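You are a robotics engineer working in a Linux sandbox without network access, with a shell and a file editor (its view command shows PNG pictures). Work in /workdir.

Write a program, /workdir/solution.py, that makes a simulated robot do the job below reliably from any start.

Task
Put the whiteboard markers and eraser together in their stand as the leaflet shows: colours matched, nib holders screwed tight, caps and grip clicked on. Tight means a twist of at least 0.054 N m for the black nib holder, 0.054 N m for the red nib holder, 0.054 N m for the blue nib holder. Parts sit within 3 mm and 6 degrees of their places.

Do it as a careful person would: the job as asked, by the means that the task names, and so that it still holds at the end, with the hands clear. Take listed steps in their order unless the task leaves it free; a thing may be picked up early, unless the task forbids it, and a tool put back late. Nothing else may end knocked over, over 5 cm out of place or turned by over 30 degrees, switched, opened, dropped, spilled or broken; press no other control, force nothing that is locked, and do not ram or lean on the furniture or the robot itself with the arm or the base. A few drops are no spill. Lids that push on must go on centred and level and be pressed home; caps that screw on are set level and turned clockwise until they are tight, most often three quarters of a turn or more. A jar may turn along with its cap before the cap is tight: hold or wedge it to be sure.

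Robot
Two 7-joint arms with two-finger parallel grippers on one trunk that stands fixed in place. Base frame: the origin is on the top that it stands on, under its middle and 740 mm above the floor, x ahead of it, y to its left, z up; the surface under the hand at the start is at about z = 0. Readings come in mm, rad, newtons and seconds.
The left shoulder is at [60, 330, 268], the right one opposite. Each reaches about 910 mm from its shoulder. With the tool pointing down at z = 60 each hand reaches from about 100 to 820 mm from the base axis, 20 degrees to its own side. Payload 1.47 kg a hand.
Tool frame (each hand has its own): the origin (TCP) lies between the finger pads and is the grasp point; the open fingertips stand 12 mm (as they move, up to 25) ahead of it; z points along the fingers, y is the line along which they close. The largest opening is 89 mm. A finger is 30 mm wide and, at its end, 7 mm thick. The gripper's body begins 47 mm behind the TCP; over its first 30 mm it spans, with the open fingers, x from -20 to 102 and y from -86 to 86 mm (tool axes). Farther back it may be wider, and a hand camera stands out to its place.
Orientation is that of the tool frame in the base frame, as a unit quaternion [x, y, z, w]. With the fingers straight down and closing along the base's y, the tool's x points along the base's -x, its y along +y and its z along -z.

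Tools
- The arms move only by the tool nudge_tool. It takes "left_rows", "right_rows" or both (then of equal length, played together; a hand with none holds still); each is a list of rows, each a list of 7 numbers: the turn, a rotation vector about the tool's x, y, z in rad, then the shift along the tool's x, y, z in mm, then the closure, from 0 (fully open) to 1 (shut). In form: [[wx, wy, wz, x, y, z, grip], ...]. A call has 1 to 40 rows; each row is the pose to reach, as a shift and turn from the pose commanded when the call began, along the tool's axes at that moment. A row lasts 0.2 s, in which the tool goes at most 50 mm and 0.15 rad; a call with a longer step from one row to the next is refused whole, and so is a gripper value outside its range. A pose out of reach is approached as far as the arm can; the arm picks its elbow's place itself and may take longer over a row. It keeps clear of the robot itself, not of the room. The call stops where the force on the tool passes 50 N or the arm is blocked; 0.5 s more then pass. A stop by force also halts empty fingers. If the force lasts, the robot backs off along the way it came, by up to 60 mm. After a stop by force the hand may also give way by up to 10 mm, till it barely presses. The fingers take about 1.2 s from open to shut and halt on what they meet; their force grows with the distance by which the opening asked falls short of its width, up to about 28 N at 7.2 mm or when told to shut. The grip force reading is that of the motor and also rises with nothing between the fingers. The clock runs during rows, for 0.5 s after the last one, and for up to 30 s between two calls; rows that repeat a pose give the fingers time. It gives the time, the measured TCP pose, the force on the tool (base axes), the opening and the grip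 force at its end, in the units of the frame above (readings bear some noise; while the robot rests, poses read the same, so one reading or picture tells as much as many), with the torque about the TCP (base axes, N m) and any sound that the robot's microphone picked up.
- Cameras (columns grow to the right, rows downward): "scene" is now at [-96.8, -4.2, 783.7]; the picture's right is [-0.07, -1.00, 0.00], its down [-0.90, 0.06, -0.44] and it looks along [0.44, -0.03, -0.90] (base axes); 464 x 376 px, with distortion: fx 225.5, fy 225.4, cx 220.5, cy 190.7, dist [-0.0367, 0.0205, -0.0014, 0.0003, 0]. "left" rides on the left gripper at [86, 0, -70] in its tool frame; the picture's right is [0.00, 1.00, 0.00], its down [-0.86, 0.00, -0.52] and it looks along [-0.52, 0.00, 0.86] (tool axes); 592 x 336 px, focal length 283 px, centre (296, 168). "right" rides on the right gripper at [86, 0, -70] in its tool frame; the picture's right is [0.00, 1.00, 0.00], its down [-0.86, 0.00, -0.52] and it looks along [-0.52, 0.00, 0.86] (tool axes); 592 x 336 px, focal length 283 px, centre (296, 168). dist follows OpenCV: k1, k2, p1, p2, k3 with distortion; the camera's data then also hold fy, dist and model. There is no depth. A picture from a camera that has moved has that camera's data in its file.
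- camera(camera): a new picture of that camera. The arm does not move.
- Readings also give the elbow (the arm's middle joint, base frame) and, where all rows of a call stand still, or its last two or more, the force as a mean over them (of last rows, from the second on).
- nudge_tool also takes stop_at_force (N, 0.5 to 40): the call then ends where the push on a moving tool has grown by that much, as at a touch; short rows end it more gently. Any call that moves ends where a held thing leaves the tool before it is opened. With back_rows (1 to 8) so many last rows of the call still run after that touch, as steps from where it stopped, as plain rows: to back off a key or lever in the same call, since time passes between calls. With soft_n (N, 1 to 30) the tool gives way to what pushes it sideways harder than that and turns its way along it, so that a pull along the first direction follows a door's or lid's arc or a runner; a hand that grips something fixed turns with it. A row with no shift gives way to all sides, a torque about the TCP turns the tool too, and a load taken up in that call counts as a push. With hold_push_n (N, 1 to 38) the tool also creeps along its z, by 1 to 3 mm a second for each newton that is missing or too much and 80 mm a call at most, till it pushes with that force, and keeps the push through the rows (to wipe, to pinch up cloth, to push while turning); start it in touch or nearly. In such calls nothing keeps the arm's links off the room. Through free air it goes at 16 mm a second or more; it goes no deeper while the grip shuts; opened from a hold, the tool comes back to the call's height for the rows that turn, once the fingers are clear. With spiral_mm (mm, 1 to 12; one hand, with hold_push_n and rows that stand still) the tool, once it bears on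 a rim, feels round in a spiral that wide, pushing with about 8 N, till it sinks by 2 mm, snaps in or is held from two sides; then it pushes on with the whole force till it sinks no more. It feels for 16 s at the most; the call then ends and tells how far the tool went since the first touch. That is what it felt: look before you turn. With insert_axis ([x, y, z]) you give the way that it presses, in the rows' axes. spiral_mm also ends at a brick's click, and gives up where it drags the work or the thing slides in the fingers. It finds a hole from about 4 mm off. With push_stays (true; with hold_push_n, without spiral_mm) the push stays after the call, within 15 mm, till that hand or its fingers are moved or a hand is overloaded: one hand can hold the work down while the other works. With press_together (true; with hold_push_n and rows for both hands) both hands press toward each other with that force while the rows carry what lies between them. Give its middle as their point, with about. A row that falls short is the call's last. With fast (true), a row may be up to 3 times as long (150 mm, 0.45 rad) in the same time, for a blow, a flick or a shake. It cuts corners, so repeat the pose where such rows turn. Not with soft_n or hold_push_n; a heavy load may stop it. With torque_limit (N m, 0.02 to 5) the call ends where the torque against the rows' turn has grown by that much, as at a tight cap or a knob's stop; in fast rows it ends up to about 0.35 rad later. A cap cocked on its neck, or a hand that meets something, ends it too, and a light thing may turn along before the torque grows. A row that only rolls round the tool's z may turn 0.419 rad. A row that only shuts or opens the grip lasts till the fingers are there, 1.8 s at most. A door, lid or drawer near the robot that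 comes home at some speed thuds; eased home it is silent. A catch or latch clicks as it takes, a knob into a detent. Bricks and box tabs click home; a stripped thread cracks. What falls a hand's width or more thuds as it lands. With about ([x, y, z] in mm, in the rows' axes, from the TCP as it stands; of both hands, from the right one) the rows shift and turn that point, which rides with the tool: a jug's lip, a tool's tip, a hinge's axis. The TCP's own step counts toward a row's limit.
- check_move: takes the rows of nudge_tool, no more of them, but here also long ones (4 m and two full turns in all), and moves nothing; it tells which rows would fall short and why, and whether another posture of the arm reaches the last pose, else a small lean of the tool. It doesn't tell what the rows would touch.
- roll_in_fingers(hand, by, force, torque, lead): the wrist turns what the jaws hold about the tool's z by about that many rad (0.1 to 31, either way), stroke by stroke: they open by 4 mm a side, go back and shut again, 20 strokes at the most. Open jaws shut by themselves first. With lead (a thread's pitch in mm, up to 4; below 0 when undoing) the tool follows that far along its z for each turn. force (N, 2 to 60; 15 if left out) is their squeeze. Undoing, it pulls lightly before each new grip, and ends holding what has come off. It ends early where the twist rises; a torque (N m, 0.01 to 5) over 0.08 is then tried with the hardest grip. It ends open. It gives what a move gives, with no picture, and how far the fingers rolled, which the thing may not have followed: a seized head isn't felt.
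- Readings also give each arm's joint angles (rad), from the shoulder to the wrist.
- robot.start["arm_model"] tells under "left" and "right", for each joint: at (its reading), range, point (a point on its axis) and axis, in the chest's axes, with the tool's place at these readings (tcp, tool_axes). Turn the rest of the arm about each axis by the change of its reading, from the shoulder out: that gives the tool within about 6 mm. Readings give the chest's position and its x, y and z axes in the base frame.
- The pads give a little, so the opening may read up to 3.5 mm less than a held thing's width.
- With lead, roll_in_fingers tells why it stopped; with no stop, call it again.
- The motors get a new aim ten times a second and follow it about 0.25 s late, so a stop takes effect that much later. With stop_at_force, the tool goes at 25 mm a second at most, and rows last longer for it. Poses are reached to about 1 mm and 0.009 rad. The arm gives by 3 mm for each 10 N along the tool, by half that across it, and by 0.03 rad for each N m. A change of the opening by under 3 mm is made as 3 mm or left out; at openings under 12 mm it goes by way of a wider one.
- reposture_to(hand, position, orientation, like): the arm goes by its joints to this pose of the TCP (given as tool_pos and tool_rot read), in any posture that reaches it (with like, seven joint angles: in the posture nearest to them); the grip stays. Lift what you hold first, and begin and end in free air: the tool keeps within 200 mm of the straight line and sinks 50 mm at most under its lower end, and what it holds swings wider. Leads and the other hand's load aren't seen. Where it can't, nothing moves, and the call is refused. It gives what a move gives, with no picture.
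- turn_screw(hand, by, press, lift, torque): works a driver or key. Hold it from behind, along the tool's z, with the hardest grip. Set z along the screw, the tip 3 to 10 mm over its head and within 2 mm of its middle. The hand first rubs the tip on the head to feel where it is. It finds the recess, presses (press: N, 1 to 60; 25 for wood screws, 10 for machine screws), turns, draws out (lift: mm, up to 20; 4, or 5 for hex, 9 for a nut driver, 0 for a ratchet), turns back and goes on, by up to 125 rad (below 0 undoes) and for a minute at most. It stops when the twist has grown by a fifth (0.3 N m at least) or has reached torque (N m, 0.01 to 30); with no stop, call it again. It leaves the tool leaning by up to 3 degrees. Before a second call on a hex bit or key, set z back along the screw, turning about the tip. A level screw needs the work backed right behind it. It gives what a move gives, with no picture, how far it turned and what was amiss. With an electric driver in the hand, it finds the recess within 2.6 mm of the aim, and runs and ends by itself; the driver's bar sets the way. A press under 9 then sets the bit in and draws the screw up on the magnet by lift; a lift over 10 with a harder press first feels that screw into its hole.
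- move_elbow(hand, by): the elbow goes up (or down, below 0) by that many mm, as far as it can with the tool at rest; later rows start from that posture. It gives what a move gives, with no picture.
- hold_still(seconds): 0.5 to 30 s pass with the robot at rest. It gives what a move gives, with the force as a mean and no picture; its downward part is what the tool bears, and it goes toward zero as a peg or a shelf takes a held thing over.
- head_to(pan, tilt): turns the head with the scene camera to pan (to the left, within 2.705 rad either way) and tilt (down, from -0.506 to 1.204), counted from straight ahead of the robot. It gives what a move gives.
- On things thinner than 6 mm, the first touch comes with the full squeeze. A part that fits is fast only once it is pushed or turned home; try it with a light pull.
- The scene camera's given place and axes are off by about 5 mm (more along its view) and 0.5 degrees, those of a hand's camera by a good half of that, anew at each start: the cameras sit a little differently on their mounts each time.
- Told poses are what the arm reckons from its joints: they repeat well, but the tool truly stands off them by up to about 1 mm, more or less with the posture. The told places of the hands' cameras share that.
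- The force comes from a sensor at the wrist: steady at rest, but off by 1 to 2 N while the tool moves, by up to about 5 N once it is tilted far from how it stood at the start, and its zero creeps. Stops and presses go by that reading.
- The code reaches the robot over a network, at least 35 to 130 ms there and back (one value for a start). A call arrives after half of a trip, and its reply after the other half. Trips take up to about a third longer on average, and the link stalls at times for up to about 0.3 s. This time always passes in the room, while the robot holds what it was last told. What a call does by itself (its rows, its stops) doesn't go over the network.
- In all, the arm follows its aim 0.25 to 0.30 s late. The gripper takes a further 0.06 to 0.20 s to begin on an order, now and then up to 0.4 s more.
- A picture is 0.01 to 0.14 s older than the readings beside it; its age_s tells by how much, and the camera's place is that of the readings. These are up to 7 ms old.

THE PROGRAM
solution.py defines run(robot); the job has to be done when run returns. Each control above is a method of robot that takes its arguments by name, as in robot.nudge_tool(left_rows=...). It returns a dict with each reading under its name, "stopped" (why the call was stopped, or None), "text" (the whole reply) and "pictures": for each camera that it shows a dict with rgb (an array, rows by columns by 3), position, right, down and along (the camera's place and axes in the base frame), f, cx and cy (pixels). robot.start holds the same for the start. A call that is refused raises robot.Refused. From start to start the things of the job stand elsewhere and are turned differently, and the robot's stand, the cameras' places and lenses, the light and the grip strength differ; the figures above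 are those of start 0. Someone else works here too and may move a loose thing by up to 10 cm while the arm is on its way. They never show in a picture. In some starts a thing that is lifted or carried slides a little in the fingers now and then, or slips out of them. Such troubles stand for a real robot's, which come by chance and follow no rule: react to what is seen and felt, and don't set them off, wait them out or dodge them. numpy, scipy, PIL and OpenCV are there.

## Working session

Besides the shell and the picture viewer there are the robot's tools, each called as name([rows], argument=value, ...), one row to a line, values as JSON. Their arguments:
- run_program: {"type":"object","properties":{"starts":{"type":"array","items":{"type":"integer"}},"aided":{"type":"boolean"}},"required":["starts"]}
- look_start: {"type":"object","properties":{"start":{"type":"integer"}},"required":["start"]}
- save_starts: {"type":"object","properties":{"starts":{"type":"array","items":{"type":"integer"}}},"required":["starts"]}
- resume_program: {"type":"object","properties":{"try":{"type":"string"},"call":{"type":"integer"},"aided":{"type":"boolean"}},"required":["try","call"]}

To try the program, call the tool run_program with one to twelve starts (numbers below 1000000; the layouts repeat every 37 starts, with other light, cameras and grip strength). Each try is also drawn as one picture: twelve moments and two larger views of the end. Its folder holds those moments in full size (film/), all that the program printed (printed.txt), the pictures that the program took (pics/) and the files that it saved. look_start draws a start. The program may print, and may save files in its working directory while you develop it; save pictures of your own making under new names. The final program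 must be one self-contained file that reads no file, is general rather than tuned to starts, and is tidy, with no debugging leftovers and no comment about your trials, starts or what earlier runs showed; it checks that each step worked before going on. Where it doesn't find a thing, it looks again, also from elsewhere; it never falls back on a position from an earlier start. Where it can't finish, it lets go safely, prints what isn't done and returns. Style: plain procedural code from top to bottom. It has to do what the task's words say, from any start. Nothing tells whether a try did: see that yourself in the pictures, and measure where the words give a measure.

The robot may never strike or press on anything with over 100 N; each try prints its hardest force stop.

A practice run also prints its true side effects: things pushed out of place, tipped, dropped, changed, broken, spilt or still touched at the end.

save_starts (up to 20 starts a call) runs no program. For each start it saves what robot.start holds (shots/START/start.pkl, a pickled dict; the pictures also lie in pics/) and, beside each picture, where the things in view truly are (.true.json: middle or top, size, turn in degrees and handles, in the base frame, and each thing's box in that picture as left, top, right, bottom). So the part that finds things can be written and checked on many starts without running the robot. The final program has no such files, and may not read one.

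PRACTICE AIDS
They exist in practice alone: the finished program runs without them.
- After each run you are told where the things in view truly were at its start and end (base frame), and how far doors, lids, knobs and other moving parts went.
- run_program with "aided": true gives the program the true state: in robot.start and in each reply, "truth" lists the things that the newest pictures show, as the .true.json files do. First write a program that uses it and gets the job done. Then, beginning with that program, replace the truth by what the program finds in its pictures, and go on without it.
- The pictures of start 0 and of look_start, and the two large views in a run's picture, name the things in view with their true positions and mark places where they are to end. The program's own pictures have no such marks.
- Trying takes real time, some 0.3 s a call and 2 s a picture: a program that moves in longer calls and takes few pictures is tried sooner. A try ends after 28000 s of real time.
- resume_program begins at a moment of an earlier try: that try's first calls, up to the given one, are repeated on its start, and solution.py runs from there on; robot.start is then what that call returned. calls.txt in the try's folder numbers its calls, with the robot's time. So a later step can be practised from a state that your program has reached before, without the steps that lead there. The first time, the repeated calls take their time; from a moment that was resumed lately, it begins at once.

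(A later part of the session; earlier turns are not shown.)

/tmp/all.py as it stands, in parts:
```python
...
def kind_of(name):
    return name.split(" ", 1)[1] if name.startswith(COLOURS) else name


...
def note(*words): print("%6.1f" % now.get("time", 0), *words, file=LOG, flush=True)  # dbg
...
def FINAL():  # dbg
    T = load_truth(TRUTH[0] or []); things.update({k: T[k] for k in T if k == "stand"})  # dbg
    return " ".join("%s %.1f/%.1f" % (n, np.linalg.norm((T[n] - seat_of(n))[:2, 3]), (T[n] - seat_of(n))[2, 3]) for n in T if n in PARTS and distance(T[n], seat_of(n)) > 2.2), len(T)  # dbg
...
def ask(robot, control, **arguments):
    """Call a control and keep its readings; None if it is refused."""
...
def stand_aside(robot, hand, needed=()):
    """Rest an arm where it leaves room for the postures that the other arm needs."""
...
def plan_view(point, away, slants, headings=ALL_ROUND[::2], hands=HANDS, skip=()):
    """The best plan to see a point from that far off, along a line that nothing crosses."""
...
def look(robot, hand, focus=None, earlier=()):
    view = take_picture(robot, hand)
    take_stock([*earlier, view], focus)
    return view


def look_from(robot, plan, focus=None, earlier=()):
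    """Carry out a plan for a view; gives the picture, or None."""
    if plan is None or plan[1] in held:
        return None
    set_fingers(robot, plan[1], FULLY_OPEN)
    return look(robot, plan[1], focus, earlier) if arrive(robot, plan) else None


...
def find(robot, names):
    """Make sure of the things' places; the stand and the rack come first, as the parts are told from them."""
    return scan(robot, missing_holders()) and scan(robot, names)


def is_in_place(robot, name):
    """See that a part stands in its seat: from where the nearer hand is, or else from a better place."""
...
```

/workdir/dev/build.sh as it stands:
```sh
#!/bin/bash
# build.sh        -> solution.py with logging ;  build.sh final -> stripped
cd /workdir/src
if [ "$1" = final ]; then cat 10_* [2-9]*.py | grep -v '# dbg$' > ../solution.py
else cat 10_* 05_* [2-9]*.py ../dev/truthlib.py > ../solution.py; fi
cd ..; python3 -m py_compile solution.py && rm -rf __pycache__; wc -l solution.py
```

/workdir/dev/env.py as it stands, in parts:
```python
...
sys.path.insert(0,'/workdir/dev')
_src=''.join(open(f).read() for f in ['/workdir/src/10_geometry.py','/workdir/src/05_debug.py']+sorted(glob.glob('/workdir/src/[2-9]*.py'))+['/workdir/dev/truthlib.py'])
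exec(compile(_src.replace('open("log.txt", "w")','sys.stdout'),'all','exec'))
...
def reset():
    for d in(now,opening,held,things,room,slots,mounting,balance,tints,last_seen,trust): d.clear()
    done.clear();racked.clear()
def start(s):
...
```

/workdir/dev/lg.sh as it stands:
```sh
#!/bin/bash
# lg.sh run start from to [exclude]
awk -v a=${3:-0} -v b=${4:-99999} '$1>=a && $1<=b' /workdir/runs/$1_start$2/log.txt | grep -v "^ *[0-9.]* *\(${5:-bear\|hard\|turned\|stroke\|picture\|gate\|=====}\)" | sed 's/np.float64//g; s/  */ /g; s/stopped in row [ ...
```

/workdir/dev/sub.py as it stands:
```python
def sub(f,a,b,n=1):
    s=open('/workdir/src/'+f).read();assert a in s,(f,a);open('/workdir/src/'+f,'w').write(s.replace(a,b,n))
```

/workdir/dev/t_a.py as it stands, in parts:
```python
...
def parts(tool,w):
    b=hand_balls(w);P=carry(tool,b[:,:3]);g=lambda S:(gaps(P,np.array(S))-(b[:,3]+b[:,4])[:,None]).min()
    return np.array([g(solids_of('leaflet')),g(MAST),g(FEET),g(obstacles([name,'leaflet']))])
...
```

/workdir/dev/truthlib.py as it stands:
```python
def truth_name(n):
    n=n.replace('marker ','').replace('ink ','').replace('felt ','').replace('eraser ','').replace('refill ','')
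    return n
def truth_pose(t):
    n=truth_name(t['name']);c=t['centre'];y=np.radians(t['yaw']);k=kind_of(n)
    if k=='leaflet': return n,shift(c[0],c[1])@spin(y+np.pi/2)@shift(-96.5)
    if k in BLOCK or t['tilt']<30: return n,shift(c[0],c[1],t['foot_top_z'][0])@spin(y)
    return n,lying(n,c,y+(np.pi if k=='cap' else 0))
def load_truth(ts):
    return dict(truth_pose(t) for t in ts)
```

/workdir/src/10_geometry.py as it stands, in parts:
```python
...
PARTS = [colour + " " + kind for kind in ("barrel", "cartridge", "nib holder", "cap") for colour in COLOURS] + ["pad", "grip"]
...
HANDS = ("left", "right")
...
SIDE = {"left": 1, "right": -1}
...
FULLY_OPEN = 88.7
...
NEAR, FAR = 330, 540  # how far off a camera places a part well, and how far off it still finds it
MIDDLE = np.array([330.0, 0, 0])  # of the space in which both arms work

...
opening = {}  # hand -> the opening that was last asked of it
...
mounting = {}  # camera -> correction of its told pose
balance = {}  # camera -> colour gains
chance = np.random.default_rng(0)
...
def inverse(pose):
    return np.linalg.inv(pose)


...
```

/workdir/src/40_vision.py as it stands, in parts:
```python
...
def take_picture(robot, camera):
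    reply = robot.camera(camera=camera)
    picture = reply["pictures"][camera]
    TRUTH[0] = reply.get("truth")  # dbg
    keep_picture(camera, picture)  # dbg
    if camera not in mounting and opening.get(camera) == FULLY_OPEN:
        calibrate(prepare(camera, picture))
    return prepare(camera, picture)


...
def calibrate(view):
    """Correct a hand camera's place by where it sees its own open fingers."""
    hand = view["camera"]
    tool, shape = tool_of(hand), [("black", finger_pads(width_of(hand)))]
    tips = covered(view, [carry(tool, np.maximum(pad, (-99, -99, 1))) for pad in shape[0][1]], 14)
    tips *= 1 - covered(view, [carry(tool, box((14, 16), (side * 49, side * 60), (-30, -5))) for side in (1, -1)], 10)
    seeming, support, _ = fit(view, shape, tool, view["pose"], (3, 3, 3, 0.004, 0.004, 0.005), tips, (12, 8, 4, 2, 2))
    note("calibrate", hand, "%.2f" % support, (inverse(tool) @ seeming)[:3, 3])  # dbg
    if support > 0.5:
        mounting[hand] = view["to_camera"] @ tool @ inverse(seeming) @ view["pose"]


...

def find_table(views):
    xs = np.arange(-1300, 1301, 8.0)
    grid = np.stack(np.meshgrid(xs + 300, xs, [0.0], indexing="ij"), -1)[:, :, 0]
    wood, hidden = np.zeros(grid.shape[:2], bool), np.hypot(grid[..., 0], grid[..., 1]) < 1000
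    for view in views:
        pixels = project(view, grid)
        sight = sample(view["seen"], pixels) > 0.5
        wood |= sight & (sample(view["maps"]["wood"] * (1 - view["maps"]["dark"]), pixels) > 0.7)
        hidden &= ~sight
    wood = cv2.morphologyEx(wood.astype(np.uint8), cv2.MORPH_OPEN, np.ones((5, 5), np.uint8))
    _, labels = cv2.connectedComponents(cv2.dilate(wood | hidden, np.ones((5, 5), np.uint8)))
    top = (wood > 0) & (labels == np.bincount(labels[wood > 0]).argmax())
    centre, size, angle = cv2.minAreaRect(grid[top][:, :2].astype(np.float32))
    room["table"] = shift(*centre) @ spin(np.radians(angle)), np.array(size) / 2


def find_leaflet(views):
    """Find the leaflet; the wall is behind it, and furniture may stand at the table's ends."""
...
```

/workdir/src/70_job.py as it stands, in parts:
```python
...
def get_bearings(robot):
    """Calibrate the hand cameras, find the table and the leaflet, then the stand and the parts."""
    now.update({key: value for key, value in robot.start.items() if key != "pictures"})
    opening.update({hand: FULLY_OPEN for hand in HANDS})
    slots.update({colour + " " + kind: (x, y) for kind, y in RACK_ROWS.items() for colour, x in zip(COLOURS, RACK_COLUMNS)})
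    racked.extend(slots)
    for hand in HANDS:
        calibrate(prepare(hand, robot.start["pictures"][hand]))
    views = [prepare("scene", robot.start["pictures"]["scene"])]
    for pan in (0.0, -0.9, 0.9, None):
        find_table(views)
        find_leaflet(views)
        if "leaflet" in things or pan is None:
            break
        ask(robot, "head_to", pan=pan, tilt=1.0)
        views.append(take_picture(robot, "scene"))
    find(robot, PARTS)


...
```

View /workdir/view/a.png

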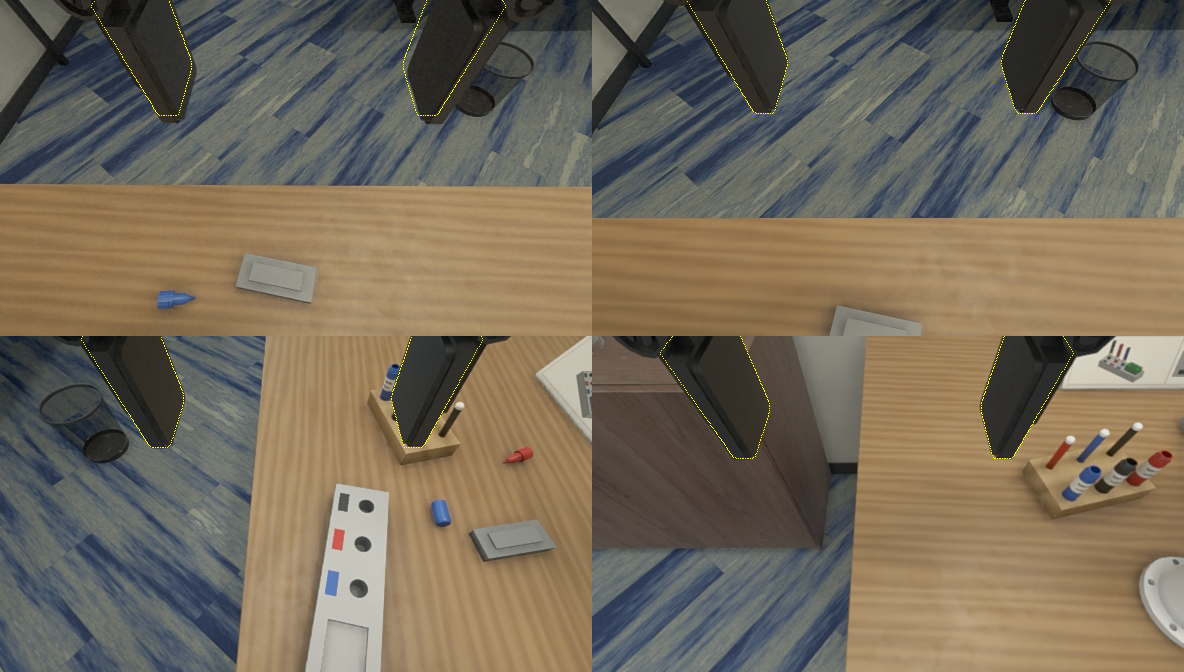

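```bash
cd /workdir; python3 - <<'EOF'
exec(open('/workdir/dev/sub.py').read())
sub('40_vision.py','''    if camera not in mounting and opening.get(camera) == FULLY_OPEN:
''','''    if opening.get(camera) == FULLY_OPEN and calibration[camera] < WELL_CALIBRATED:
''')
sub('40_vision.py','''    if support > 0.5:
        mounting[hand] = view["to_camera"] @ tool @ inverse(seeming) @ view["pose"]
''','''    if support > calibration[hand]:
        change = view["to_camera"] @ tool @ inverse(seeming) @ view["pose"]
        mounting[hand], calibration[hand] = mounting.get(hand, np.eye(4)) @ change, support
''')
sub('10_geometry.py','''balance = {}  # camera''','''calibration = dict.fromkeys(HANDS, 0.5)  # hand -> the share of the fingers' outline that bore this correction out
balance = {}  # camera''')
sub('10_geometry.py','''MIDDLE = np.array''','''WELL_CALIBRATED = 0.8
MIDDLE = np.array''')
sub('40_vision.py','''    _, labels = cv2.connectedComponents(cv2.dilate(wood | hidden''','''    if not wood.any():
        return
    _, labels = cv2.connectedComponents(cv2.dilate(wood | hidden''')
sub('70_job.py','''        find_table(views)
        find_leaflet(views)
        if "leaflet" in things or pan is None:
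            break
        ask(robot, "head_to", pan=pan, tilt=1.0)
        views.append(take_picture(robot, "scene"))
    find(robot, PARTS)
''','''        find_table(views)
        if "table" in room:
            find_leaflet(views)
        if "leaflet" in things or pan is None:
            break
        ask(robot, "head_to", pan=pan, tilt=1.0)
        views.append(take_picture(robot, "scene"))
    if "table" not in room:
        return False
    find(robot, PARTS)
    for hand, aside in itertools.product(HANDS, (150, 300, 0)):
        if calibration[hand] < WELL_CALIBRATED:
            look_from(robot, plan_view(MIDDLE + (0, SIDE[hand] * aside, 0), 350, (0.3, 0.5), hands=[hand]))
    return True
''')
EOF
sed -n '/^def run/,$p' src/70_job.py; sed -i 's/    done.clear();racked.clear()/    done.clear();racked.clear();calibration.update(left=.5,right=.5)/' dev/env.py
```

```text
def run(robot):
    ROBOT[0] = robot  # dbg
    get_bearings(robot)
    for _, step_parts in itertools.groupby(PARTS, kind_of):
        for name in 2 * list(step_parts):
            if name not in done: note("=====", name)  # dbg
            if name not in done and RESTS_ON[name] in done + ["stand"] and fit_part(robot, name):
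                done.append(name)
                things[name] = seat_of(name)
    for hand in HANDS:
        stand_aside(robot, hand)
    take_picture(robot, "scene"); note("FINAL", FINAL())  # dbg
    left_over = [name for name in PARTS if name not in done]
    print("Not done: " + ", ".join(left_over) if left_over else "The markers and the eraser are together in their stand.")
```

```bash
cd /workdir; python3 - <<'EOF'
exec(open('/workdir/dev/sub.py').read())
sub('70_job.py','''    get_bearings(robot)
    for _, step_parts''','''    if not get_bearings(robot):
        print("Nothing is done: the table was not found.")
        return
    for _, step_parts in''' [:-3])
sub('70_job.py','''    for hand in HANDS:
        stand_aside(robot, hand)
    take_picture(robot, "scene"); note("FINAL", FINAL())  # dbg
    left_over = [name for name in PARTS if name not in done]
''','''    left_over = [name for name in PARTS if name not in done or kind_of(name) in ("cap", "grip") and not is_in_place(robot, name)]
    for hand in HANDS:
        stand_aside(robot, hand)
    take_picture(robot, "scene"); note("FINAL", FINAL())  # dbg
''')
sub('70_job.py','''"""Calibrate the hand cameras, find the table and the leaflet, then the stand and the parts."""''','''"""Calibrate the hand cameras, find the table and the leaflet, then the stand and the parts; False without a table."""''')
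EOF
sed -n '/^def run/,$p' src/70_job.py; dev/build.sh
```

```text
def run(robot):
    ROBOT[0] = robot  # dbg
    if not get_bearings(robot):
        print("Nothing is done: the table was not found.")
        return
    for _, step_parts in itertools.groupby(PARTS, kind_of):
        for name in 2 * list(step_parts):
            if name not in done: note("=====", name)  # dbg
            if name not in done and RESTS_ON[name] in done + ["stand"] and fit_part(robot, name):
                done.append(name)
                things[name] = seat_of(name)
    left_over = [name for name in PARTS if name not in done or kind_of(name) in ("cap", "grip") and not is_in_place(robot, name)]
    for hand in HANDS:
        stand_aside(robot, hand)
    take_picture(robot, "scene"); note("FINAL", FINAL())  # dbg
    print("Not done: " + ", ".join(left_over) if left_over else "The markers and the eraser are together in their stand.")
2173 solution.py
```

run_program(starts=[110,100,101,260,300,301,302,303,304,305], aided=true)

```text
start 110: the program ran to its end; ended at 1068 s after 685 calls; force stops 0; side effects: none; picture: runs/045_start110/film.png
truly, at the start (base frame, mm): marker stand middle [225.0, 100.0, 18.0], turned -90.0 degrees; black marker barrel middle [316.0, 362.0, 48.0], turned -69.0 degrees; black ink cartridge middle [388.0, 331.0, 49.0], turned -69.0 degrees; red marker barrel middle [336.0, 311.0, 48.0], turned -69.0 degrees; red ink cartridge middle [348.0, 434.0, 49.0], turned -69.0 degrees; blue marker barrel middle [296.0, 413.0, 48.0], turned -69.0 degrees; blue ink cartridge middle [368.0, 383.0, 49.0], turned -69.0 degrees; felt pad middle [342.0, 88.0, 9.0], turned -33.0 degrees; black nib holder middle [337.0, -48.0, 9.0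], turned -14.0 degrees; black marker cap middle [53.0, -208.0, 11.0], turned -9.0 degrees; red nib holder middle [266.0, -283.0, 9.0], turned -135.0 degrees; red marker cap middle [140.0, 22.0, 11.0], turned 63.0 degrees; blue nib holder middle [323.0, -227.0, 9.0], turned -57.0 degrees; blue marker cap middle [310.0, -167.0, 11.0], turned 57.0 degrees; eraser grip middle [508.0, -129.0, 10.0], turned 128.0 degrees; leaflet middle [550.0, 272.0, 133.0], turned -88.0 degrees
truly, at the end (base frame, mm): marker stand middle [225.0, 100.0, 18.0], turned -90.0 degrees; black marker barrel middle [233.0, 220.0, 51.0], turned -175.0 degrees; red marker barrel middle [233.0, 162.0, 51.0], turned -165.0 degrees; blue marker barrel middle [233.0, 104.0, 51.0], turned 108.0 degrees; felt pad middle [224.0, 12.0, 40.0], turned -90.0 degrees; black nib holder middle [233.0, 220.0, 110.0], turned 175.0 degrees; black marker cap middle [233.0, 220.0, 123.0], turned -30.0 degrees; red marker cap middle [233.0, 162.0, 123.0], turned -175.0 degrees; blue nib holder middle [233.0, 104.0, 110.0], turned -165.0 degrees; blue marker cap middle [233.0, 104.0, 123.0], turned -134.0 degrees; eraser grip middle [224.0, 12.0, 55.0], turned 90.0 degrees
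The markers and the eraser are together in their stand.

start 100: the program ran to its end; ended at 1177 s after 741 calls; force stops 0; side effects: none; picture: runs/045_start100/film.png
truly, at the start (base frame, mm): marker stand middle [407.0, -31.0, 18.0], turned -94.0 degrees; black marker barrel middle [165.0, 74.0, 48.0], turned -109.0 degrees; black ink cartridge middle [201.0, 3.0, 49.0], turned -109.0 degrees; red marker barrel middle [148.0, 21.0, 48.0], turned -109.0 degrees; red ink cartridge middle [236.0, 108.0, 49.0], turned -109.0 degrees; blue marker barrel middle [183.0, 126.0, 48.0], turned -109.0 degrees; blue ink cartridge middle [218.0, 55.0, 49.0], turned -109.0 degrees; felt pad middle [221.0, -275.0, 9.0], turned -65.0 degrees; black nib holder middle [384.0, -650.0, 9.0], turned 54.0 degrees; black marker cap middle [266.0, -408.0, 11.0], turned -174.0 degrees; red nib holder middle [269.0, -140.0, 9.0], turned 92.0 degrees; red marker cap middle [349.0, -306.0, 11.0], turned 173.0 degrees; blue nib holder middle [333.0, -377.0, 9.0], turned -41.0 degrees; blue marker cap middle [116.0, -464.0, 11.0], turned -47.0 degrees; eraser grip middle [315.0, -512.0, 10.0], turned -165.0 degrees; refill rack middle [192.0, 65.0, 15.0], turned -109.0 degrees
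truly, at the end (base frame, mm): marker stand middle [408.0, -31.0, 18.0], turned -94.0 degrees; black marker barrel middle [423.0, 88.0, 51.0], turned 66.0 degrees; red marker barrel middle [420.0, 31.0, 51.0], turned 116.0 degrees; blue marker barrel middle [416.0, -27.0, 51.0], turned 105.0 degrees; felt pad middle [401.0, -118.0, 40.0], turned -94.0 degrees; black marker cap middle [423.0, 88.0, 123.0], turned -73.0 degrees; red marker cap middle [420.0, 31.0, 123.0], turned 170.0 degrees; blue nib holder middle [416.0, -27.0, 110.0], turned 152.0 degrees; blue marker cap middle [416.0, -27.0, 123.0], turned -156.0 degrees; eraser grip middle [401.0, -118.0, 55.0], turned 86.0 degrees
The markers and the eraser are together in their stand.

start 101: the program ran to its end; ended at 1324 s after 811 calls; force stops 0; side effects: none; picture: runs/045_start101/film.png
truly, at the start (base frame, mm): marker stand middle [275.0, 50.0, 18.0], turned -90.0 degrees; black marker barrel middle [249.0, 372.0, 48.0], turned -63.0 degrees; black ink cartridge middle [324.0, 348.0, 49.0], turned -63.0 degrees; red marker barrel middle [274.0, 323.0, 48.0], turned -63.0 degrees; blue ink cartridge middle [299.0, 397.0, 49.0], turned -63.0 degrees; felt pad middle [470.0, -99.0, 9.0], turned -165.0 degrees; black nib holder middle [160.0, 83.0, 9.0], turned -36.0 degrees; black marker cap middle [268.0, -142.0, 11.0], turned -105.0 degrees; red nib holder middle [372.0, 7.0, 9.0], turned 164.0 degrees; red marker cap middle [584.0, -88.0, 11.0], turned 41.0 degrees; blue nib holder middle [217.0, -236.0, 9.0], turned 166.0 degrees; blue marker cap middle [121.0, -171.0, 11.0], turned -3.0 degrees; eraser grip middle [402.0, -243.0, 10.0], turned -41.0 degrees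; leaflet middle [594.0, 188.0, 133.0], turned -90.0 degrees; refill rack middle [274.0, 385.0, 15.0], turned -63.0 degrees
truly, at the end (base frame, mm): marker stand middle [275.0, 50.0, 18.0], turned -90.0 degrees; black marker barrel middle [283.0, 170.0, 51.0], turned -177.0 degrees; red marker barrel middle [283.0, 112.0, 51.0], turned 99.0 degrees; blue marker barrel middle [283.0, 54.0, 51.0], turned 45.0 degrees; felt pad middle [274.0, -38.0, 40.0], turned 90.0 degrees; black nib holder middle [283.0, 170.0, 110.0], turned -105.0 degrees; black marker cap middle [268.0, -142.0, 11.0], turned -105.0 degrees; red marker cap middle [283.0, 112.0, 123.0], turned 177.0 degrees; blue nib holder middle [283.0, 54.0, 110.0], turned -163.0 degrees; blue marker cap middle [283.0, 54.0, 123.0], turned -154.0 degrees; eraser grip middle [274.0, -38.0, 55.0], turned -90.0 degrees
Not done: black cap

start 260: the program ran to its end; ended at 1729 s after 1106 calls; force stops 0; side effects: none; picture: runs/045_start260/film.png
truly, at the start (base frame, mm): marker stand middle [186.0, -234.0, 18.0], turned 97.0 degrees; black marker barrel middle [183.0, -515.0, 48.0], turned 89.0 degrees; black ink cartridge middle [128.0, -459.0, 49.0], turned 89.0 degrees; red marker barrel middle [184.0, -460.0, 48.0], turned 89.0 degrees; red ink cartridge middle [126.0, -569.0, 49.0], turned 89.0 degrees; blue marker barrel middle [182.0, -570.0, 48.0], turned 89.0 degrees; blue ink cartridge middle [127.0, -514.0, 49.0], turned 89.0 degrees; felt pad middle [376.0, -12.0, 9.0], turned -101.0 degrees; black nib holder middle [158.0, -39.0, 9.0], turned -176.0 degrees; black marker cap middle [93.0, 80.0, 11.0], turned -17.0 degrees; red nib holder middle [79.0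, -38.0, 9.0], turned 167.0 degrees; red marker cap middle [-35.0, -108.0, 11.0], turned -61.0 degrees; blue nib holder middle [350.0, 114.0, 9.0], turned -47.0 degrees; blue marker cap middle [11.0, -234.0, 11.0], turned 88.0 degrees; eraser grip middle [190.0, 88.0, 10.0], turned -58.0 degrees; refill rack middle [155.0, -515.0, 15.0], turned 89.0 degrees
truly, at the end (base frame, mm): marker stand middle [186.0, -234.0, 18.0], turned 97.0 degrees; black marker barrel middle [192.0, -354.0, 51.0], turned -157.0 degrees; red marker barrel middle [185.0, -296.0, 51.0], turned -18.0 degrees; blue marker barrel middle [178.0, -239.0, 51.0], turned 52.0 degrees; felt pad middle [176.0, -145.0, 40.0], turned 97.0 degrees; black nib holder middle [192.0, -354.0, 110.0], turned -174.0 degrees; black marker cap middle [192.0, -354.0, 123.0], turned -69.0 degrees; red nib holder middle [185.0, -296.0, 110.0], turned -125.0 degrees; red marker cap middle [185.0, -296.0, 123.0], turned 21.0 degrees; blue nib holder middle [178.0, -239.0, 110.0], turned -113.0 degrees; blue marker cap middle [178.0, -239.0, 123.0], turned 62.0 degrees; eraser grip middle [176.0, -145.0, 55.0], turned -83.0 degrees
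The markers and the eraser are together in their stand.

start 300: the program ran to its end; ended at 1006 s after 662 calls; force stops 0; side effects: none; picture: runs/045_start300/film.png
truly, at the start (base frame, mm): marker stand middle [253.0, 36.0, 18.0], turned -91.0 degrees; black marker barrel middle [322.0, 360.0, 48.0], turned -71.0 degrees; black ink cartridge middle [393.0, 326.0, 49.0], turned -71.0 degrees; red marker barrel middle [340.0, 308.0, 48.0], turned -71.0 degrees; red ink cartridge middle [357.0, 430.0, 49.0], turned -71.0 degrees; blue marker barrel middle [304.0, 412.0, 48.0], turned -71.0 degrees; blue ink cartridge middle [375.0, 378.0, 49.0], turned -71.0 degrees; felt pad middle [400.0, 117.0, 9.0], turned -107.0 degrees; black nib holder middle [324.0, -378.0, 9.0], turned -129.0 degrees; black marker cap middle [216.0, -227.0, 11.0], turned 140.0 degrees; red nib holder middle [118.0, 57.0, 9.0], turned 119.0 degrees; red marker cap middle [373.0, -147.0, 11.0], turned -116.0 degrees; blue nib holder middle [444.0, -212.0, 9.0], turned 147.0 degrees; blue marker cap middle [93.0, -114.0, 11.0], turned 102.0 degrees; eraser grip middle [301.0, -227.0, 10.0], turned -79.0 degrees; leaflet middle [640.0, 23.0, 133.0], turned -97.0 degrees
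truly, at the end (base frame, mm): marker stand middle [253.0, 36.0, 18.0], turned -91.0 degrees; black marker barrel middle [263.0, 156.0, 51.0], turned 69.0 degrees; red marker barrel middle [262.0, 98.0, 51.0], turned 104.0 degrees; blue marker barrel middle [261.0, 40.0, 51.0], turned 64.0 degrees; felt pad middle [252.0, -51.0, 40.0], turned -91.0 degrees; black marker cap middle [263.0, 156.0, 123.0], turned -43.0 degrees; red marker cap middle [262.0, 98.0, 123.0], turned -31.0 degrees; blue nib holder middle [261.0, 40.0, 110.0], turned 158.0 degrees; blue marker cap middle [261.0, 40.0, 123.0], turned 12.0 degrees; eraser grip middle [252.0, -51.0, 55.0], turned -91.0 degrees
The markers and the eraser are together in their stand.

start 301: the program ran to its end; ended at 1015 s after 643 calls; force stops 0; side effects: none; picture: runs/045_start301/film.png
truly, at the start (base frame, mm): marker stand middle [166.0, 21.0, 18.0], turned 64.0 degrees; black marker barrel middle [374.0, 229.0, 48.0], turned -86.0 degrees; black ink cartridge middle [434.0, 178.0, 49.0], turned -86.0 degrees; red marker barrel middle [378.0, 174.0, 48.0], turned -86.0 degrees; red ink cartridge middle [426.0, 288.0, 49.0], turned -86.0 degrees; blue marker barrel middle [370.0, 284.0, 48.0], turned -86.0 degrees; blue ink cartridge middle [430.0, 233.0, 49.0], turned -86.0 degrees; felt pad middle [331.0, -21.0, 9.0], turned 79.0 degrees; black nib holder middle [328.0, -121.0, 9.0], turned -152.0 degrees; black marker cap middle [235.0, -174.0, 11.0], turned -160.0 degrees; red nib holder middle [410.0, 85.0, 9.0], turned 120.0 degrees; red marker cap middle [362.0, -292.0, 11.0], turned 135.0 degrees; blue nib holder middle [254.0, -328.0, 9.0], turned -148.0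 degrees; blue marker cap middle [298.0, -229.0, 11.0], turned 43.0 degrees; eraser grip middle [477.0, -219.0, 10.0], turned 22.0 degrees; refill rack middle [402.0, 231.0, 15.0], turned -86.0 degrees
truly, at the end (base frame, mm): marker stand middle [166.0, 21.0, 18.0], turned 64.0 degrees; black marker barrel middle [107.0, -83.0, 51.0], turned 39.0 degrees; red marker barrel middle [132.0, -31.0, 51.0], turned 112.0 degrees; blue marker barrel middle [157.0, 21.0, 51.0], turned 52.0 degrees; felt pad middle [204.0, 100.0, 40.0], turned 64.0 degrees; black marker cap middle [107.0, -83.0, 123.0], turned 4.0 degrees; red nib holder middle [132.0, -31.0, 110.0], turned -158.0 degrees; red marker cap middle [132.0, -31.0, 123.0], turned 4.0 degrees; blue nib holder middle [157.0, 21.0, 110.0], turned 169.0 degrees; blue marker cap middle [157.0, 21.0, 123.0], turned 4.0 degrees; eraser grip middle [204.0, 100.0, 55.0], turned 65.0 degrees
The markers and the eraser are together in their stand.

start 302: the program ran to its end; ended at 1083 s after 695 calls; force stops 0; side effects: none; picture: runs/045_start302/film.png
truly, at the start (base frame, mm): marker stand middle [248.0, 180.0, 18.0], turned -175.0 degrees; black ink cartridge middle [326.0, 329.0, 49.0], turned -57.0 degrees; red marker barrel middle [279.0, 298.0, 48.0], turned -57.0 degrees; red ink cartridge middle [267.0, 421.0, 49.0], turned -57.0 degrees; blue ink cartridge middle [297.0, 375.0, 49.0], turned -57.0 degrees; felt pad middle [131.0, -97.0, 9.0], turned -11.0 degrees; black nib holder middle [114.0, -4.0, 9.0], turned -180.0 degrees; black marker cap middle [249.0, -22.0, 11.0], turned 72.0 degrees; red nib holder middle [252.0, -163.0, 9.0], turned -59.0 degrees; red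 marker cap middle [185.0, 21.0, 11.0], turned 22.0 degrees; blue nib holder middle [259.0, -310.0, 9.0], turned 162.0 degrees; blue marker cap middle [229.0, -241.0, 11.0], turned -90.0 degrees; eraser grip middle [472.0, -144.0, 10.0], turned -57.0 degrees; refill rack middle [273.0, 360.0, 15.0], turned -57.0 degrees; leaflet middle [569.0, 166.0, 133.0], turned -97.0 degrees
truly, at the end (base frame, mm): marker stand middle [248.0, 180.0, 18.0], turned -175.0 degrees; black marker barrel middle [368.0, 183.0, 51.0], turned 157.0 degrees; red marker barrel middle [310.0, 177.0, 51.0], turned 101.0 degrees; blue marker barrel middle [253.0, 172.0, 51.0], turned 106.0 degrees; felt pad middle [161.0, 172.0, 40.0], turned -175.0 degrees; black nib holder middle [368.0, 183.0, 110.0], turned -71.0 degrees; black marker cap middle [368.0, 183.0, 123.0], turned -119.0 degrees; red nib holder middle [310.0, 177.0, 110.0], turned -23.0 degrees; red marker cap middle [310.0, 177.0, 123.0], turned -108.0 degrees; blue nib holder middle [253.0, 172.0, 110.0], turned 96.0 degrees; blue marker cap middle [253.0, 172.0, 123.0], turned -46.0 degrees; eraser grip middle [161.0, 172.0, 55.0], turned 5.0 degrees
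The markers and the eraser are together in their stand.

start 303: the program ran to its end; ended at 1127 s after 703 calls; force stops 0; side effects: none; picture: runs/045_start303/film.png
truly, at the start (base frame, mm): marker stand middle [318.0, 179.0, 18.0], turned -171.0 degrees; black marker barrel middle [189.0, 359.0, 48.0], turned -64.0 degrees; black ink cartridge middle [264.0, 334.0, 49.0], turned -64.0 degrees; red marker barrel middle [213.0, 309.0, 48.0], turned -64.0 degrees; red ink cartridge middle [215.0, 433.0, 49.0], turned -64.0 degrees; blue marker barrel middle [165.0, 408.0, 48.0], turned -64.0 degrees; blue ink cartridge middle [239.0, 383.0, 49.0], turned -64.0 degrees; felt pad middle [387.0, -40.0, 9.0], turned 163.0 degrees; black nib holder middle [314.0, -262.0, 9.0], turned 146.0 degrees; black marker cap middle [143.0, -71.0, 11.0], turned -151.0 degrees; red nib holder middle [433.0, 70.0, 9.0], turned -2.0 degrees; red marker cap middle [294.0, -153.0, 11.0], turned 138.0 degrees; blue nib holder middle [327.0, 52.0, 9.0], turned 29.0 degrees; blue marker cap middle [152.0, 81.0, 11.0], turned 12.0 degrees; eraser grip middle [390.0, -159.0, 10.0], turned 128.0 degrees; leaflet middle [620.0, 47.0, 133.0], turned -82.0 degrees
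truly, at the end (base frame, mm): marker stand middle [318.0, 179.0, 18.0], turned -171.0 degrees; black marker barrel middle [438.0, 189.0, 51.0], turned 114.0 degrees; red marker barrel middle [380.0, 181.0, 51.0], turned 99.0 degrees; blue marker barrel middle [323.0, 172.0, 51.0], turned 23.0 degrees; felt pad middle [231.0, 167.0, 40.0], turned -172.0 degrees; black marker cap middle [438.0, 189.0, 123.0], turned -110.0 degrees; red nib holder middle [380.0, 181.0, 110.0], turned 62.0 degrees; red marker cap middle [380.0, 181.0, 123.0], turned -68.0 degrees; blue nib holder middle [323.0, 172.0, 110.0], turned 86.0 degrees; blue marker cap middle [323.0, 172.0, 123.0], turned -69.0 degrees; eraser grip middle [231.0, 167.0, 55.0], turned -172.0 degrees
The markers and the eraser are together in their stand.

start 304: the program ran to its end; ended at 1116 s after 714 calls; force stops 0; side effects: none; picture: runs/045_start304/film.png
truly, at the start (base frame, mm): marker stand middle [458.0, -174.0, 18.0], turned -172.0 degrees; black marker barrel middle [182.0, 310.0, 48.0], turned -65.0 degrees; black ink cartridge middle [257.0, 284.0, 49.0], turned -65.0 degrees; red marker barrel middle [206.0, 261.0, 48.0], turned -65.0 degrees; red ink cartridge middle [210.0, 384.0, 49.0], turned -65.0 degrees; blue marker barrel middle [159.0, 360.0, 48.0], turned -65.0 degrees; blue ink cartridge middle [233.0, 334.0, 49.0], turned -65.0 degrees; felt pad middle [376.0, 86.0, 9.0], turned 21.0 degrees; black nib holder middle [165.0, -281.0, 9.0], turned 75.0 degrees; black marker cap middle [80.0, -177.0, 11.0], turned 26.0 degrees; red nib holder middle [211.0, 47.0, 9.0], turned -176.0 degrees; red marker cap middle [199.0, -18.0, 11.0], turned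 114.0 degrees; blue nib holder middle [2.0, -85.0, 9.0], turned 142.0 degrees; blue marker cap middle [131.0, 168.0, 11.0], turned -109.0 degrees; eraser grip middle [304.0, -303.0, 10.0], turned -11.0 degrees; leaflet middle [582.0, 139.0, 133.0], turned -89.0 degrees
truly, at the end (base frame, mm): marker stand middle [456.0, -178.0, 18.0], turned -174.0 degrees; black marker barrel middle [576.0, -173.0, 51.0], turned 69.0 degrees; red marker barrel middle [518.0, -180.0, 51.0], turned 69.0 degrees; blue marker barrel middle [159.0, 359.0, 48.0], turned -65.0 degrees; blue ink cartridge middle [233.0, 334.0, 49.0], turned -65.0 degrees; felt pad middle [369.0, -187.0, 40.0], turned 6.0 degrees; black marker cap middle [576.0, -173.0, 123.0], turned -111.0 degrees; red marker cap middle [518.0, -180.0, 123.0], turned 174.0 degrees; blue nib holder middle [2.0, -85.0, 9.0], turned 142.0 degrees; blue marker cap middle [131.0, 168.0, 11.0], turned -109.0 degrees; eraser grip middle [369.0, -187.0, 55.0], turned 7.0 degrees
Not done: blue barrel, blue cartridge, blue nib holder, black cap, blue cap

start 305: the program ran to its end; ended at 1145 s after 716 calls; force stops 0; side effects: none; picture: runs/045_start305/film.png
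truly, at the start (base frame, mm): marker stand middle [278.0, 74.0, 18.0], turned -94.0 degrees; black ink cartridge middle [289.0, 288.0, 49.0], turned -86.0 degrees; red marker barrel middle [233.0, 284.0, 48.0], turned -86.0 degrees; blue ink cartridge middle [285.0, 343.0, 49.0], turned -86.0 degrees; felt pad middle [398.0, 186.0, 9.0], turned 5.0 degrees; black nib holder middle [112.0, -105.0, 9.0], turned 94.0 degrees; black marker cap middle [312.0, -197.0, 11.0], turned 72.0 degrees; red nib holder middle [276.0, -148.0, 9.0], turned -152.0 degrees; red marker cap middle [253.0, -357.0, 11.0], turned 24.0 degrees; blue nib holder middle [396.0, 42.0, 9.0], turned 91.0 degrees; blue marker cap middle [309.0, -269.0, 11.0], turned -161.0 degrees; eraser grip middle [385.0, -180.0, 10.0], turned -69.0 degrees; refill rack middle [257.0, 341.0, 15.0], turned -86.0 degrees; leaflet middle [610.0, 149.0, 133.0], turned -102.0 degrees
truly, at the end (base frame, mm): marker stand middle [278.0, 73.0, 18.0], turned -94.0 degrees; black marker barrel middle [294.0, 192.0, 51.0], turned 80.0 degrees; red marker barrel middle [290.0, 134.0, 51.0], turned 95.0 degrees; blue marker barrel middle [286.0, 76.0, 51.0], turned 169.0 degrees; felt pad middle [271.0, -14.0, 40.0], turned -94.0 degrees; black marker cap middle [294.0, 192.0, 123.0], turned 58.0 degrees; red marker cap middle [290.0, 134.0, 123.0], turned 23.0 degrees; blue nib holder middle [286.0, 76.0, 110.0], turned 47.0 degrees; blue marker cap middle [286.0, 76.0, 123.0], turned -40.0 degrees; eraser grip middle [271.0, -14.0, 55.0], turned -94.0 degrees
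The markers and the eraser are together in their stand.
```

```bash
cd /workdir; W=140 dev/lg.sh 045 101 0 2000 'bear\|follow\|tap\|hard\|turned\|stroke\|hold' | grep -i "black cap" | head -40; echo; W=150 dev/lg.sh 045 304 0 330 'bear\|tap\|hard\|turned\|stroke\|hold\|noted\|shade' | tail -45
```

```text
 33.7 noted black cap ['[-3.3 -1.9 -0.5]'] r 481 
 38.3 noted black cap ['[-2.4 -2.3 -0.5]'] r 385 
 406.1 shade black cap 0.41 -0.63
 406.1 noted black cap ['[-3.1 -0.7 -0.5]'] r 283 oriented
 741.6 ===== black cap
 741.6 plan black cap left (0.0, (0.84), (0.65))
 762.6 tracked black cap 0.7922077922077922 0.7777777777777778
 762.6 shade black cap 0.10 -0.78
 762.6 noted black cap ['[-0.2 -1.2 -0.5]'] r 156 oriented
 762.6 moved black cap [ 270.16 -125.44 10.5 ] [ 262.83 -160.49 10.5 ]
 762.6 plan black cap right (0.2, (0.5), (0.72))
 783.6 tracked black cap 0.8533333333333334 0.7978723404255319
 783.6 shade black cap 0.41 -0.71
 783.6 noted black cap ['[-2. -2.5 -0.5]'] r 165 oriented
 783.6 moved black cap [ 262.83 -160.49 10.5 ] [ 270.63 -127.12 10.5 ]
 783.6 plan black cap left (0.0, (0.84), (0.68))
 805.8 tracked black cap 0.8133333333333334 0.7653061224489796
 805.8 shade black cap 0.08 -0.78
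 805.8 noted black cap ['[-0.5 -1.1 -0.5]'] r 157 oriented
 805.8 moved black cap [ 270.63 -127.12 10.5 ] [ 262.53 -160.36 10.5 ]
 805.8 plan black cap right (0.2, (0.5), (0.73))
 827.1 tracked black cap 0.8289473684210527 0.8085106382978723
 827.1 shade black cap 0.37 -0.71
 827.1 noted black cap ['[-2. -3.1 -0.5]'] r 165 oriented
 827.1 moved black cap [ 262.53 -160.36 10.5 ] [ 270.73 -127.72 10.5 ]
 827.1 plan black cap left (0.0, (0.84), (0.69))
 848.7 tracked black cap 0.8648648648648649 0.7628865979381443
 848.7 shade black cap 0.08 -0.78
 848.7 noted black cap ['[-0.6 -0.7 -0.5]'] r 158 oriented
 848.7 moved black cap [ 270.73 -127.72 10.5 ] [ 262.48 -160.05 10.5 ]
 848.7 plan black cap right (0.2, (0.5), (0.73))
 872.3 tracked black cap 0.8266666666666667 0.7894736842105263
 872.3 shade black cap 0.45 -0.71
 872.3 noted black cap ['[-1.7 -2.3 -0.5]'] r 164 oriented
 872.3 moved black cap [ 262.48 -160.05 10.5 ] [ 270.93 -126.88 10.5 ]
 872.3 plan black cap left (0.0, (0.84), (0.69))
 896.7 tracked black cap 0.7792207792207793 0.7777777777777778
 896.7 shade black cap 0.09 -0.79
 896.7 noted black cap ['[-0.4 -1.2 -0.5]'] r 156 oriented
 896.7 moved black cap [ 270.93 -126.88 10.5 ] [ 262.69 -160.55 10.5 ]

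 271.7 off the way left None [ 0.03 -0.76 -0.48 2.9 -0.16 1.54 0.35] [ 0.05 -0.63 -0.32 2.59 0.03 1.72 0.42]
 272.8 refused reposture_to it found no way there; nothing moved
 272.8 off the way left None [ 0.03 -0.76 -0.48 2.9 -0.16 1.54 0.35] [ 0.04 -0.69 -0.39 2.74 -0.06 1.63 0.38]
 272.8 not arrived left [ 0.03 -0.76 -0.48 2.9 -0.16 1.54 0.35] [ 0.04 -0.69 -0.39 2.74 -0.06 1.63 0.38]
 272.8 plan blue barrel None (1.5, (6.88), (6.88))
 272.8 refused reposture_to it found no way there; nothing moved
 272.8 off the way left None [-0.31 -0.69 -0.12 2.9 0. 1.52 0.14] [ 0.04 -0.69 -0.39 2.74 -0.06 1.63 0.38]
 272.8 refused reposture_to it found no way there; nothing moved
 272.8 off the way left None [-0.31 -0.69 -0.12 2.9 0. 1.52 0.14] [ 0.04 -0.69 -0.39 2.74 -0.06 1.63 0.38]
 280.6 refused reposture_to it found no way there; nothing moved
 280.6 off the way left None [-0.31 -0.69 -0.12 2.9 0. 1.52 0.14] [-0.15 -0.69 -0.24 2.82 -0.02 1.58 0.26]
 280.6 refused reposture_to it found no way there; nothing moved
 280.6 off the way left None [-0.31 -0.69 -0.12 2.9 0. 1.52 0.14] [-0.15 -0.69 -0.24 2.82 -0.02 1.58 0.26]
 280.6 not arrived left [-0.31 -0.69 -0.12 2.9 0. 1.52 0.14] [-0.15 -0.69 -0.24 2.82 -0.02 1.58 0.26]
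 280.6 plan blue barrel None (1.5, (7.43), (7.43))
 290.6 refused reposture_to it found no way there; nothing moved
 290.6 off the way left None [-0.69 -0.71 0.27 2.9 0.17 1.55 -0.07] [-1.01 -0.63 0.19 2.53 -0.1 1.79 -0.37]
 290.6 refused reposture_to it found no way there; nothing moved
 290.6 off the way left None [-0.69 -0.71 0.27 2.9 0.17 1.55 -0.07] [-1.01 -0.63 0.19 2.53 -0.1 1.79 -0.37]
 291.7 refused reposture_to it found no way there; nothing moved
 291.7 off the way left None [-0.69 -0.71 0.27 2.9 0.17 1.55 -0.07] [-0.83 -0.66 0.21 2.71 0.03 1.67 -0.21]
 291.7 refused reposture_to it found no way there; nothing moved
 291.7 off the way left None [-0.69 -0.71 0.27 2.9 0.17 1.55 -0.07] [-0.83 -0.66 0.21 2.71 0.03 1.67 -0.21]
 291.7 not arrived left [-0.69 -0.71 0.27 2.9 0.17 1.55 -0.07] [-0.83 -0.66 0.21 2.71 0.03 1.67 -0.21]
 291.7 plan blue barrel None (1.5, (8.05), (8.05))
 291.7 refused reposture_to it found no way there; nothing moved
 291.7 off the way left None [-1.11 -0.86 0.7 2.88 0.37 1.63 -0.35] [-0.83 -0.66 0.21 2.71 0.03 1.67 -0.21]
 291.7 refused reposture_to it found no way there; nothing moved
 291.7 off the way left None [-1.11 -0.86 0.7 2.88 0.37 1.63 -0.35] [-0.83 -0.66 0.21 2.71 0.03 1.67 -0.21]
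 300.5 refused reposture_to it found no way there; nothing moved
 300.5 off the way left None [-1.11 -0.86 0.7 2.88 0.37 1.63 -0.35] [-0.92 -0.74 0.42 2.79 0.18 1.64 -0.24]
 301.5 refused reposture_to it found no way there; nothing moved
 301.5 off the way left None [-1.11 -0.86 0.7 2.88 0.37 1.63 -0.35] [-0.97 -0.78 0.51 2.83 0.25 1.63 -0.26]
 301.5 not arrived left [-1.11 -0.86 0.7 2.88 0.37 1.63 -0.35] [-0.97 -0.78 0.51 2.83 0.25 1.63 -0.26]
 301.5 plan blue barrel None (1.5, (8.74), (8.74))
 316.0 refused reposture_to it found no way there; nothing moved
 316.0 off the way left None [-2.87 0.88 2.42 2.89 -0.29 1.59 0.52] [-2.53 0.47 2.06 2.09 -0.15 2.02 0.31]
 317.3 refused reposture_to it found no way there; nothing moved
 317.3 off the way left None [-2.87 0.88 2.42 2.89 -0.29 1.59 0.52] [-2.63 0.73 2.19 2.48 -0.25 1.82 0.47]
 318.4 refused reposture_to it found no way there; nothing moved
 318.4 off the way left None [-2.87 0.88 2.42 2.89 -0.29 1.59 0.52] [-2.7 0.84 2.26 2.68 -0.29 1.72 0.54]
 318.4 refused reposture_to it found no way there; nothing moved
 318.4 off the way left None [-2.87 0.88 2.42 2.89 -0.29 1.59 0.52] [-2.7 0.84 2.26 2.68 -0.29 1.72 0.54]
 318.4 not arrived left [-2.87 0.88 2.42 2.89 -0.29 1.59 0.52] [-2.7 0.84 2.26 2.68 -0.29 1.72 0.54]
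 318.4 plan blue barrel None (1.5, (9.52), (9.52))
```

```bash
cd /workdir; grep -B1 -A3 "tracked black cap" runs/045_start101/log.txt | grep picture | head -3; grep "picture" runs/045_start101/log.txt | awk '$1>760 && $1<790';  W=150 dev/lg.sh 045 304 0 275 'bear\|tap\|hard\|turned\|stroke\|hold\|noted\|shade\|follow' | grep -v refused | tail -22; W=150 dev/lg.sh 045 304 1000 1200 'bear\|tap\|hard\|turned\|stroke\|hold\|noted\|shade' | tail -12; sed -n '135,310p' src/10_geometry.py | sed -n '/^def forward/,$p'
```

```text
 827.1 picture 38 right
1220.1 picture 57 right
 762.6 picture 35 left
 783.6 picture 36 right
 234.8 plan blue barrel None (1.5, (4.59), (4.59))
 243.5 off the way left None [ 2.28 0.75 -2.69 2.89 0.25 1.57 -0.17] [ 1.71 0.75 -2.33 2.24 0.34 2.06 -0.36]
 244.7 off the way left None [ 2.28 0.75 -2.69 2.89 0.25 1.57 -0.17] [ 1.92 0.79 -2.46 2.56 0.32 1.84 -0.32]
 245.7 off the way left None [ 2.28 0.75 -2.69 2.89 0.25 1.57 -0.17] [ 2.01 0.81 -2.5 2.72 0.31 1.73 -0.3 ]
 246.6 off the way left None [ 2.28 0.75 -2.69 2.89 0.25 1.57 -0.17] [ 2.06 0.82 -2.53 2.81 0.32 1.67 -0.3 ]
 246.6 not arrived left [ 2.28 0.75 -2.69 2.89 0.25 1.57 -0.17] [ 2.06 0.82 -2.53 2.81 0.32 1.67 -0.3 ]
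 246.6 plan blue barrel None (1.5, (5.44), (5.44))
 260.2 off the way left None [ 0.68 -1.34 -1.1 2.84 -0.57 1.83 0.98] [ 0.81 -1.08 -0.87 2.6 -0.26 1.82 0.96]
 260.2 off the way left None [ 0.68 -1.34 -1.1 2.84 -0.57 1.83 0.98] [ 0.81 -1.08 -0.87 2.6 -0.26 1.82 0.96]
 260.2 off the way left None [ 0.68 -1.34 -1.1 2.84 -0.57 1.83 0.98] [ 0.81 -1.08 -0.87 2.6 -0.26 1.82 0.96]
 262.1 off the way left None [ 0.68 -1.34 -1.1 2.84 -0.57 1.83 0.98] [ 0.69 -1.13 -0.95 2.73 -0.38 1.79 0.9 ]
 262.1 not arrived left [ 0.68 -1.34 -1.1 2.84 -0.57 1.83 0.98] [ 0.69 -1.13 -0.95 2.73 -0.38 1.79 0.9 ]
 262.1 ===== blue barrel
 262.1 plan blue barrel None (1.5, (6.23), (6.23))
 270.6 off the way left None [ 0.03 -0.76 -0.48 2.9 -0.16 1.54 0.35] [ 0.13 -0.5 -0.19 2.27 0.19 1.89 0.52]
 271.7 off the way left None [ 0.03 -0.76 -0.48 2.9 -0.16 1.54 0.35] [ 0.05 -0.63 -0.32 2.59 0.03 1.72 0.42]
 271.7 off the way left None [ 0.03 -0.76 -0.48 2.9 -0.16 1.54 0.35] [ 0.05 -0.63 -0.32 2.59 0.03 1.72 0.42]
 272.8 off the way left None [ 0.03 -0.76 -0.48 2.9 -0.16 1.54 0.35] [ 0.04 -0.69 -0.39 2.74 -0.06 1.63 0.38]
 272.8 not arrived left [ 0.03 -0.76 -0.48 2.9 -0.16 1.54 0.35] [ 0.04 -0.69 -0.39 2.74 -0.06 1.63 0.38]
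 272.8 plan blue barrel None (1.5, (6.88), (6.88))
 272.8 off the way left None [-0.31 -0.69 -0.12 2.9 0. 1.52 0.14] [ 0.04 -0.69 -0.39 2.74 -0.06 1.63 0.38]
 272.8 off the way left None [-0.31 -0.69 -0.12 2.9 0. 1.52 0.14] [ 0.04 -0.69 -0.39 2.74 -0.06 1.63 0.38]
1105.5 shown black cap 0.24
1105.5 picture 47 right
1105.5 follow stand [ 2.26 -3.15] 0.0 sup 0.97 agr 0.97 sight 0.48 r 359 steep 0.76
1105.5 shown red cap 0.92
1105.5 picture 48 right
1105.5 follow stand [ 2.31 -3.24] 0.0 sup 0.98 agr 0.97 sight 0.48 r 359 steep 0.76
1108.4 picture 49 right
1108.4 follow stand [ 2.04 -3.02] -0.0 sup 0.96 agr 1.00 sight 0.32 r 187 steep 0.85
1108.4 follow rack [ 3.04 -21.28] -1.6 sup 0.00 agr 0.30 sight 0.31 r 675 steep 0.24
1108.4 shown grip 1.00
1116.0 picture 50 scene
1116.0 FINAL ('blue barrel 622.6/-3.0 blue cartridge 567.3/-7.0 blue nib holder 450.6/-73.2 blue cap 475.3/-94.5', 12)
def forward(hand, joints):
    """Origins and axes of the seven links and the tool, for one posture or many."""
    q = np.asarray(joints, float) * JOINT_SIGNS[hand]
    axes = np.broadcast_to(np.eye(3), q.shape[:-1] + (3, 3))
    origin, origins, frames = SHOULDER[hand], [], []
    for i in range(7):
        origin = origin + axes @ OFFSETS[i]
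        axes = axes @ (rotation_y if i % 2 else rotation_z)(q[..., i])
        origins.append(origin)
        frames.append(axes)
    origins.append(origin + axes @ OFFSETS[7])
    frames.append(axes @ FLANGE)
    return np.stack(origins, -2), np.stack(frames, -3)


def tool_at(hand, joints):
    origins, frames = forward(hand, joints)
    return frame(origins[7], frames[7])


def wrap(angle, lowest=-np.pi):
    return (angle - lowest) % (2 * np.pi) + lowest


def postures(hand, pose, reserve=0.12):
    """The postures that reach a pose, in closed form for each angle of the last joint."""
    q7 = np.radians(np.arange(-174, 175, 2.0))
    wrist_axes = pose[:3, :3] @ FLANGE @ rotation_z(-q7)
    wrist = carry(pose, -OFFSETS[7]) - wrist_axes @ OFFSETS[6] - SHOULDER[hand]
    upper_arm, forearm = OFFSETS[2] + OFFSETS[3], OFFSETS[4]
    a, b = np.linalg.norm(upper_arm), np.linalg.norm(forearm)
    bend = ((wrist ** 2).sum(1) - a * a - b * b) / (2 * a * b)
    q4 = np.arccos(np.clip(bend, -1, 1)) + np.arcsin(upper_arm[0] / a) - np.arcsin(forearm[0] / b)
    from_elbow = rotation_y(-q4) @ upper_arm + forearm
    from_wrist = np.einsum("nji,nj->ni", wrist_axes, wrist)
    swing = from_elbow[:, 2] / np.hypot(from_wrist[:, 0], from_wrist[:, 2])
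    possible = (bend > -1) & (bend < 0.96) & (abs(swing) < 1)
    found = []
    for wrist_flip in (1, -1):
        q6 = np.arctan2(-from_wrist[:, 0], from_wrist[:, 2]) + wrist_flip * np.arccos(np.clip(swing, -1, 1))
        q6 = wrap(q6, -2.4)
        rolled = np.einsum("nij,nj->ni", rotation_y(q6), from_wrist)
        q5 = wrap(heading_of(from_elbow.T) - heading_of(rolled.T))
        axes = wrist_axes @ rotation_y(-q6) @ rotation_z(-q5) @ rotation_y(-q4)
        for flip in (1, -1):
            q1 = np.arctan2(flip * axes[:, 1, 2], flip * axes[:, 0, 2])
            q2 = flip * np.arccos(np.clip(axes[:, 2, 2], -1, 1))
            q3 = np.arctan2(flip * axes[:, 2, 1], -flip * axes[:, 2, 0])
            found.append(np.stack([q1, q2, q3, q4, q5, q6, q7], -1)[possible])
    found = np.vstack(found) * JOINT_SIGNS[hand]
    return found[((found > LOWEST + reserve) & (found < HIGHEST - reserve)).all(1)]


def strain(hand, many):
    """How awkward postures are: near the joints' ends, twisted, stretched, or with a low elbow."""
    used = (2 * many - LOWEST - HIGHEST) / (HIGHEST - LOWEST)
    elbow_height = forward(hand, many)[0][:, 3, 2]
    return ((used ** 6).sum(1) + 0.15 * (used[:, [0, 2, 4]] ** 2).sum(1) + ((565 - elbow_height) / 220) ** 2
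            + np.clip(0.5 - many[:, 5], 0, 1) + 2 * np.clip(1.15 - many[:, 3], 0, 1))
```

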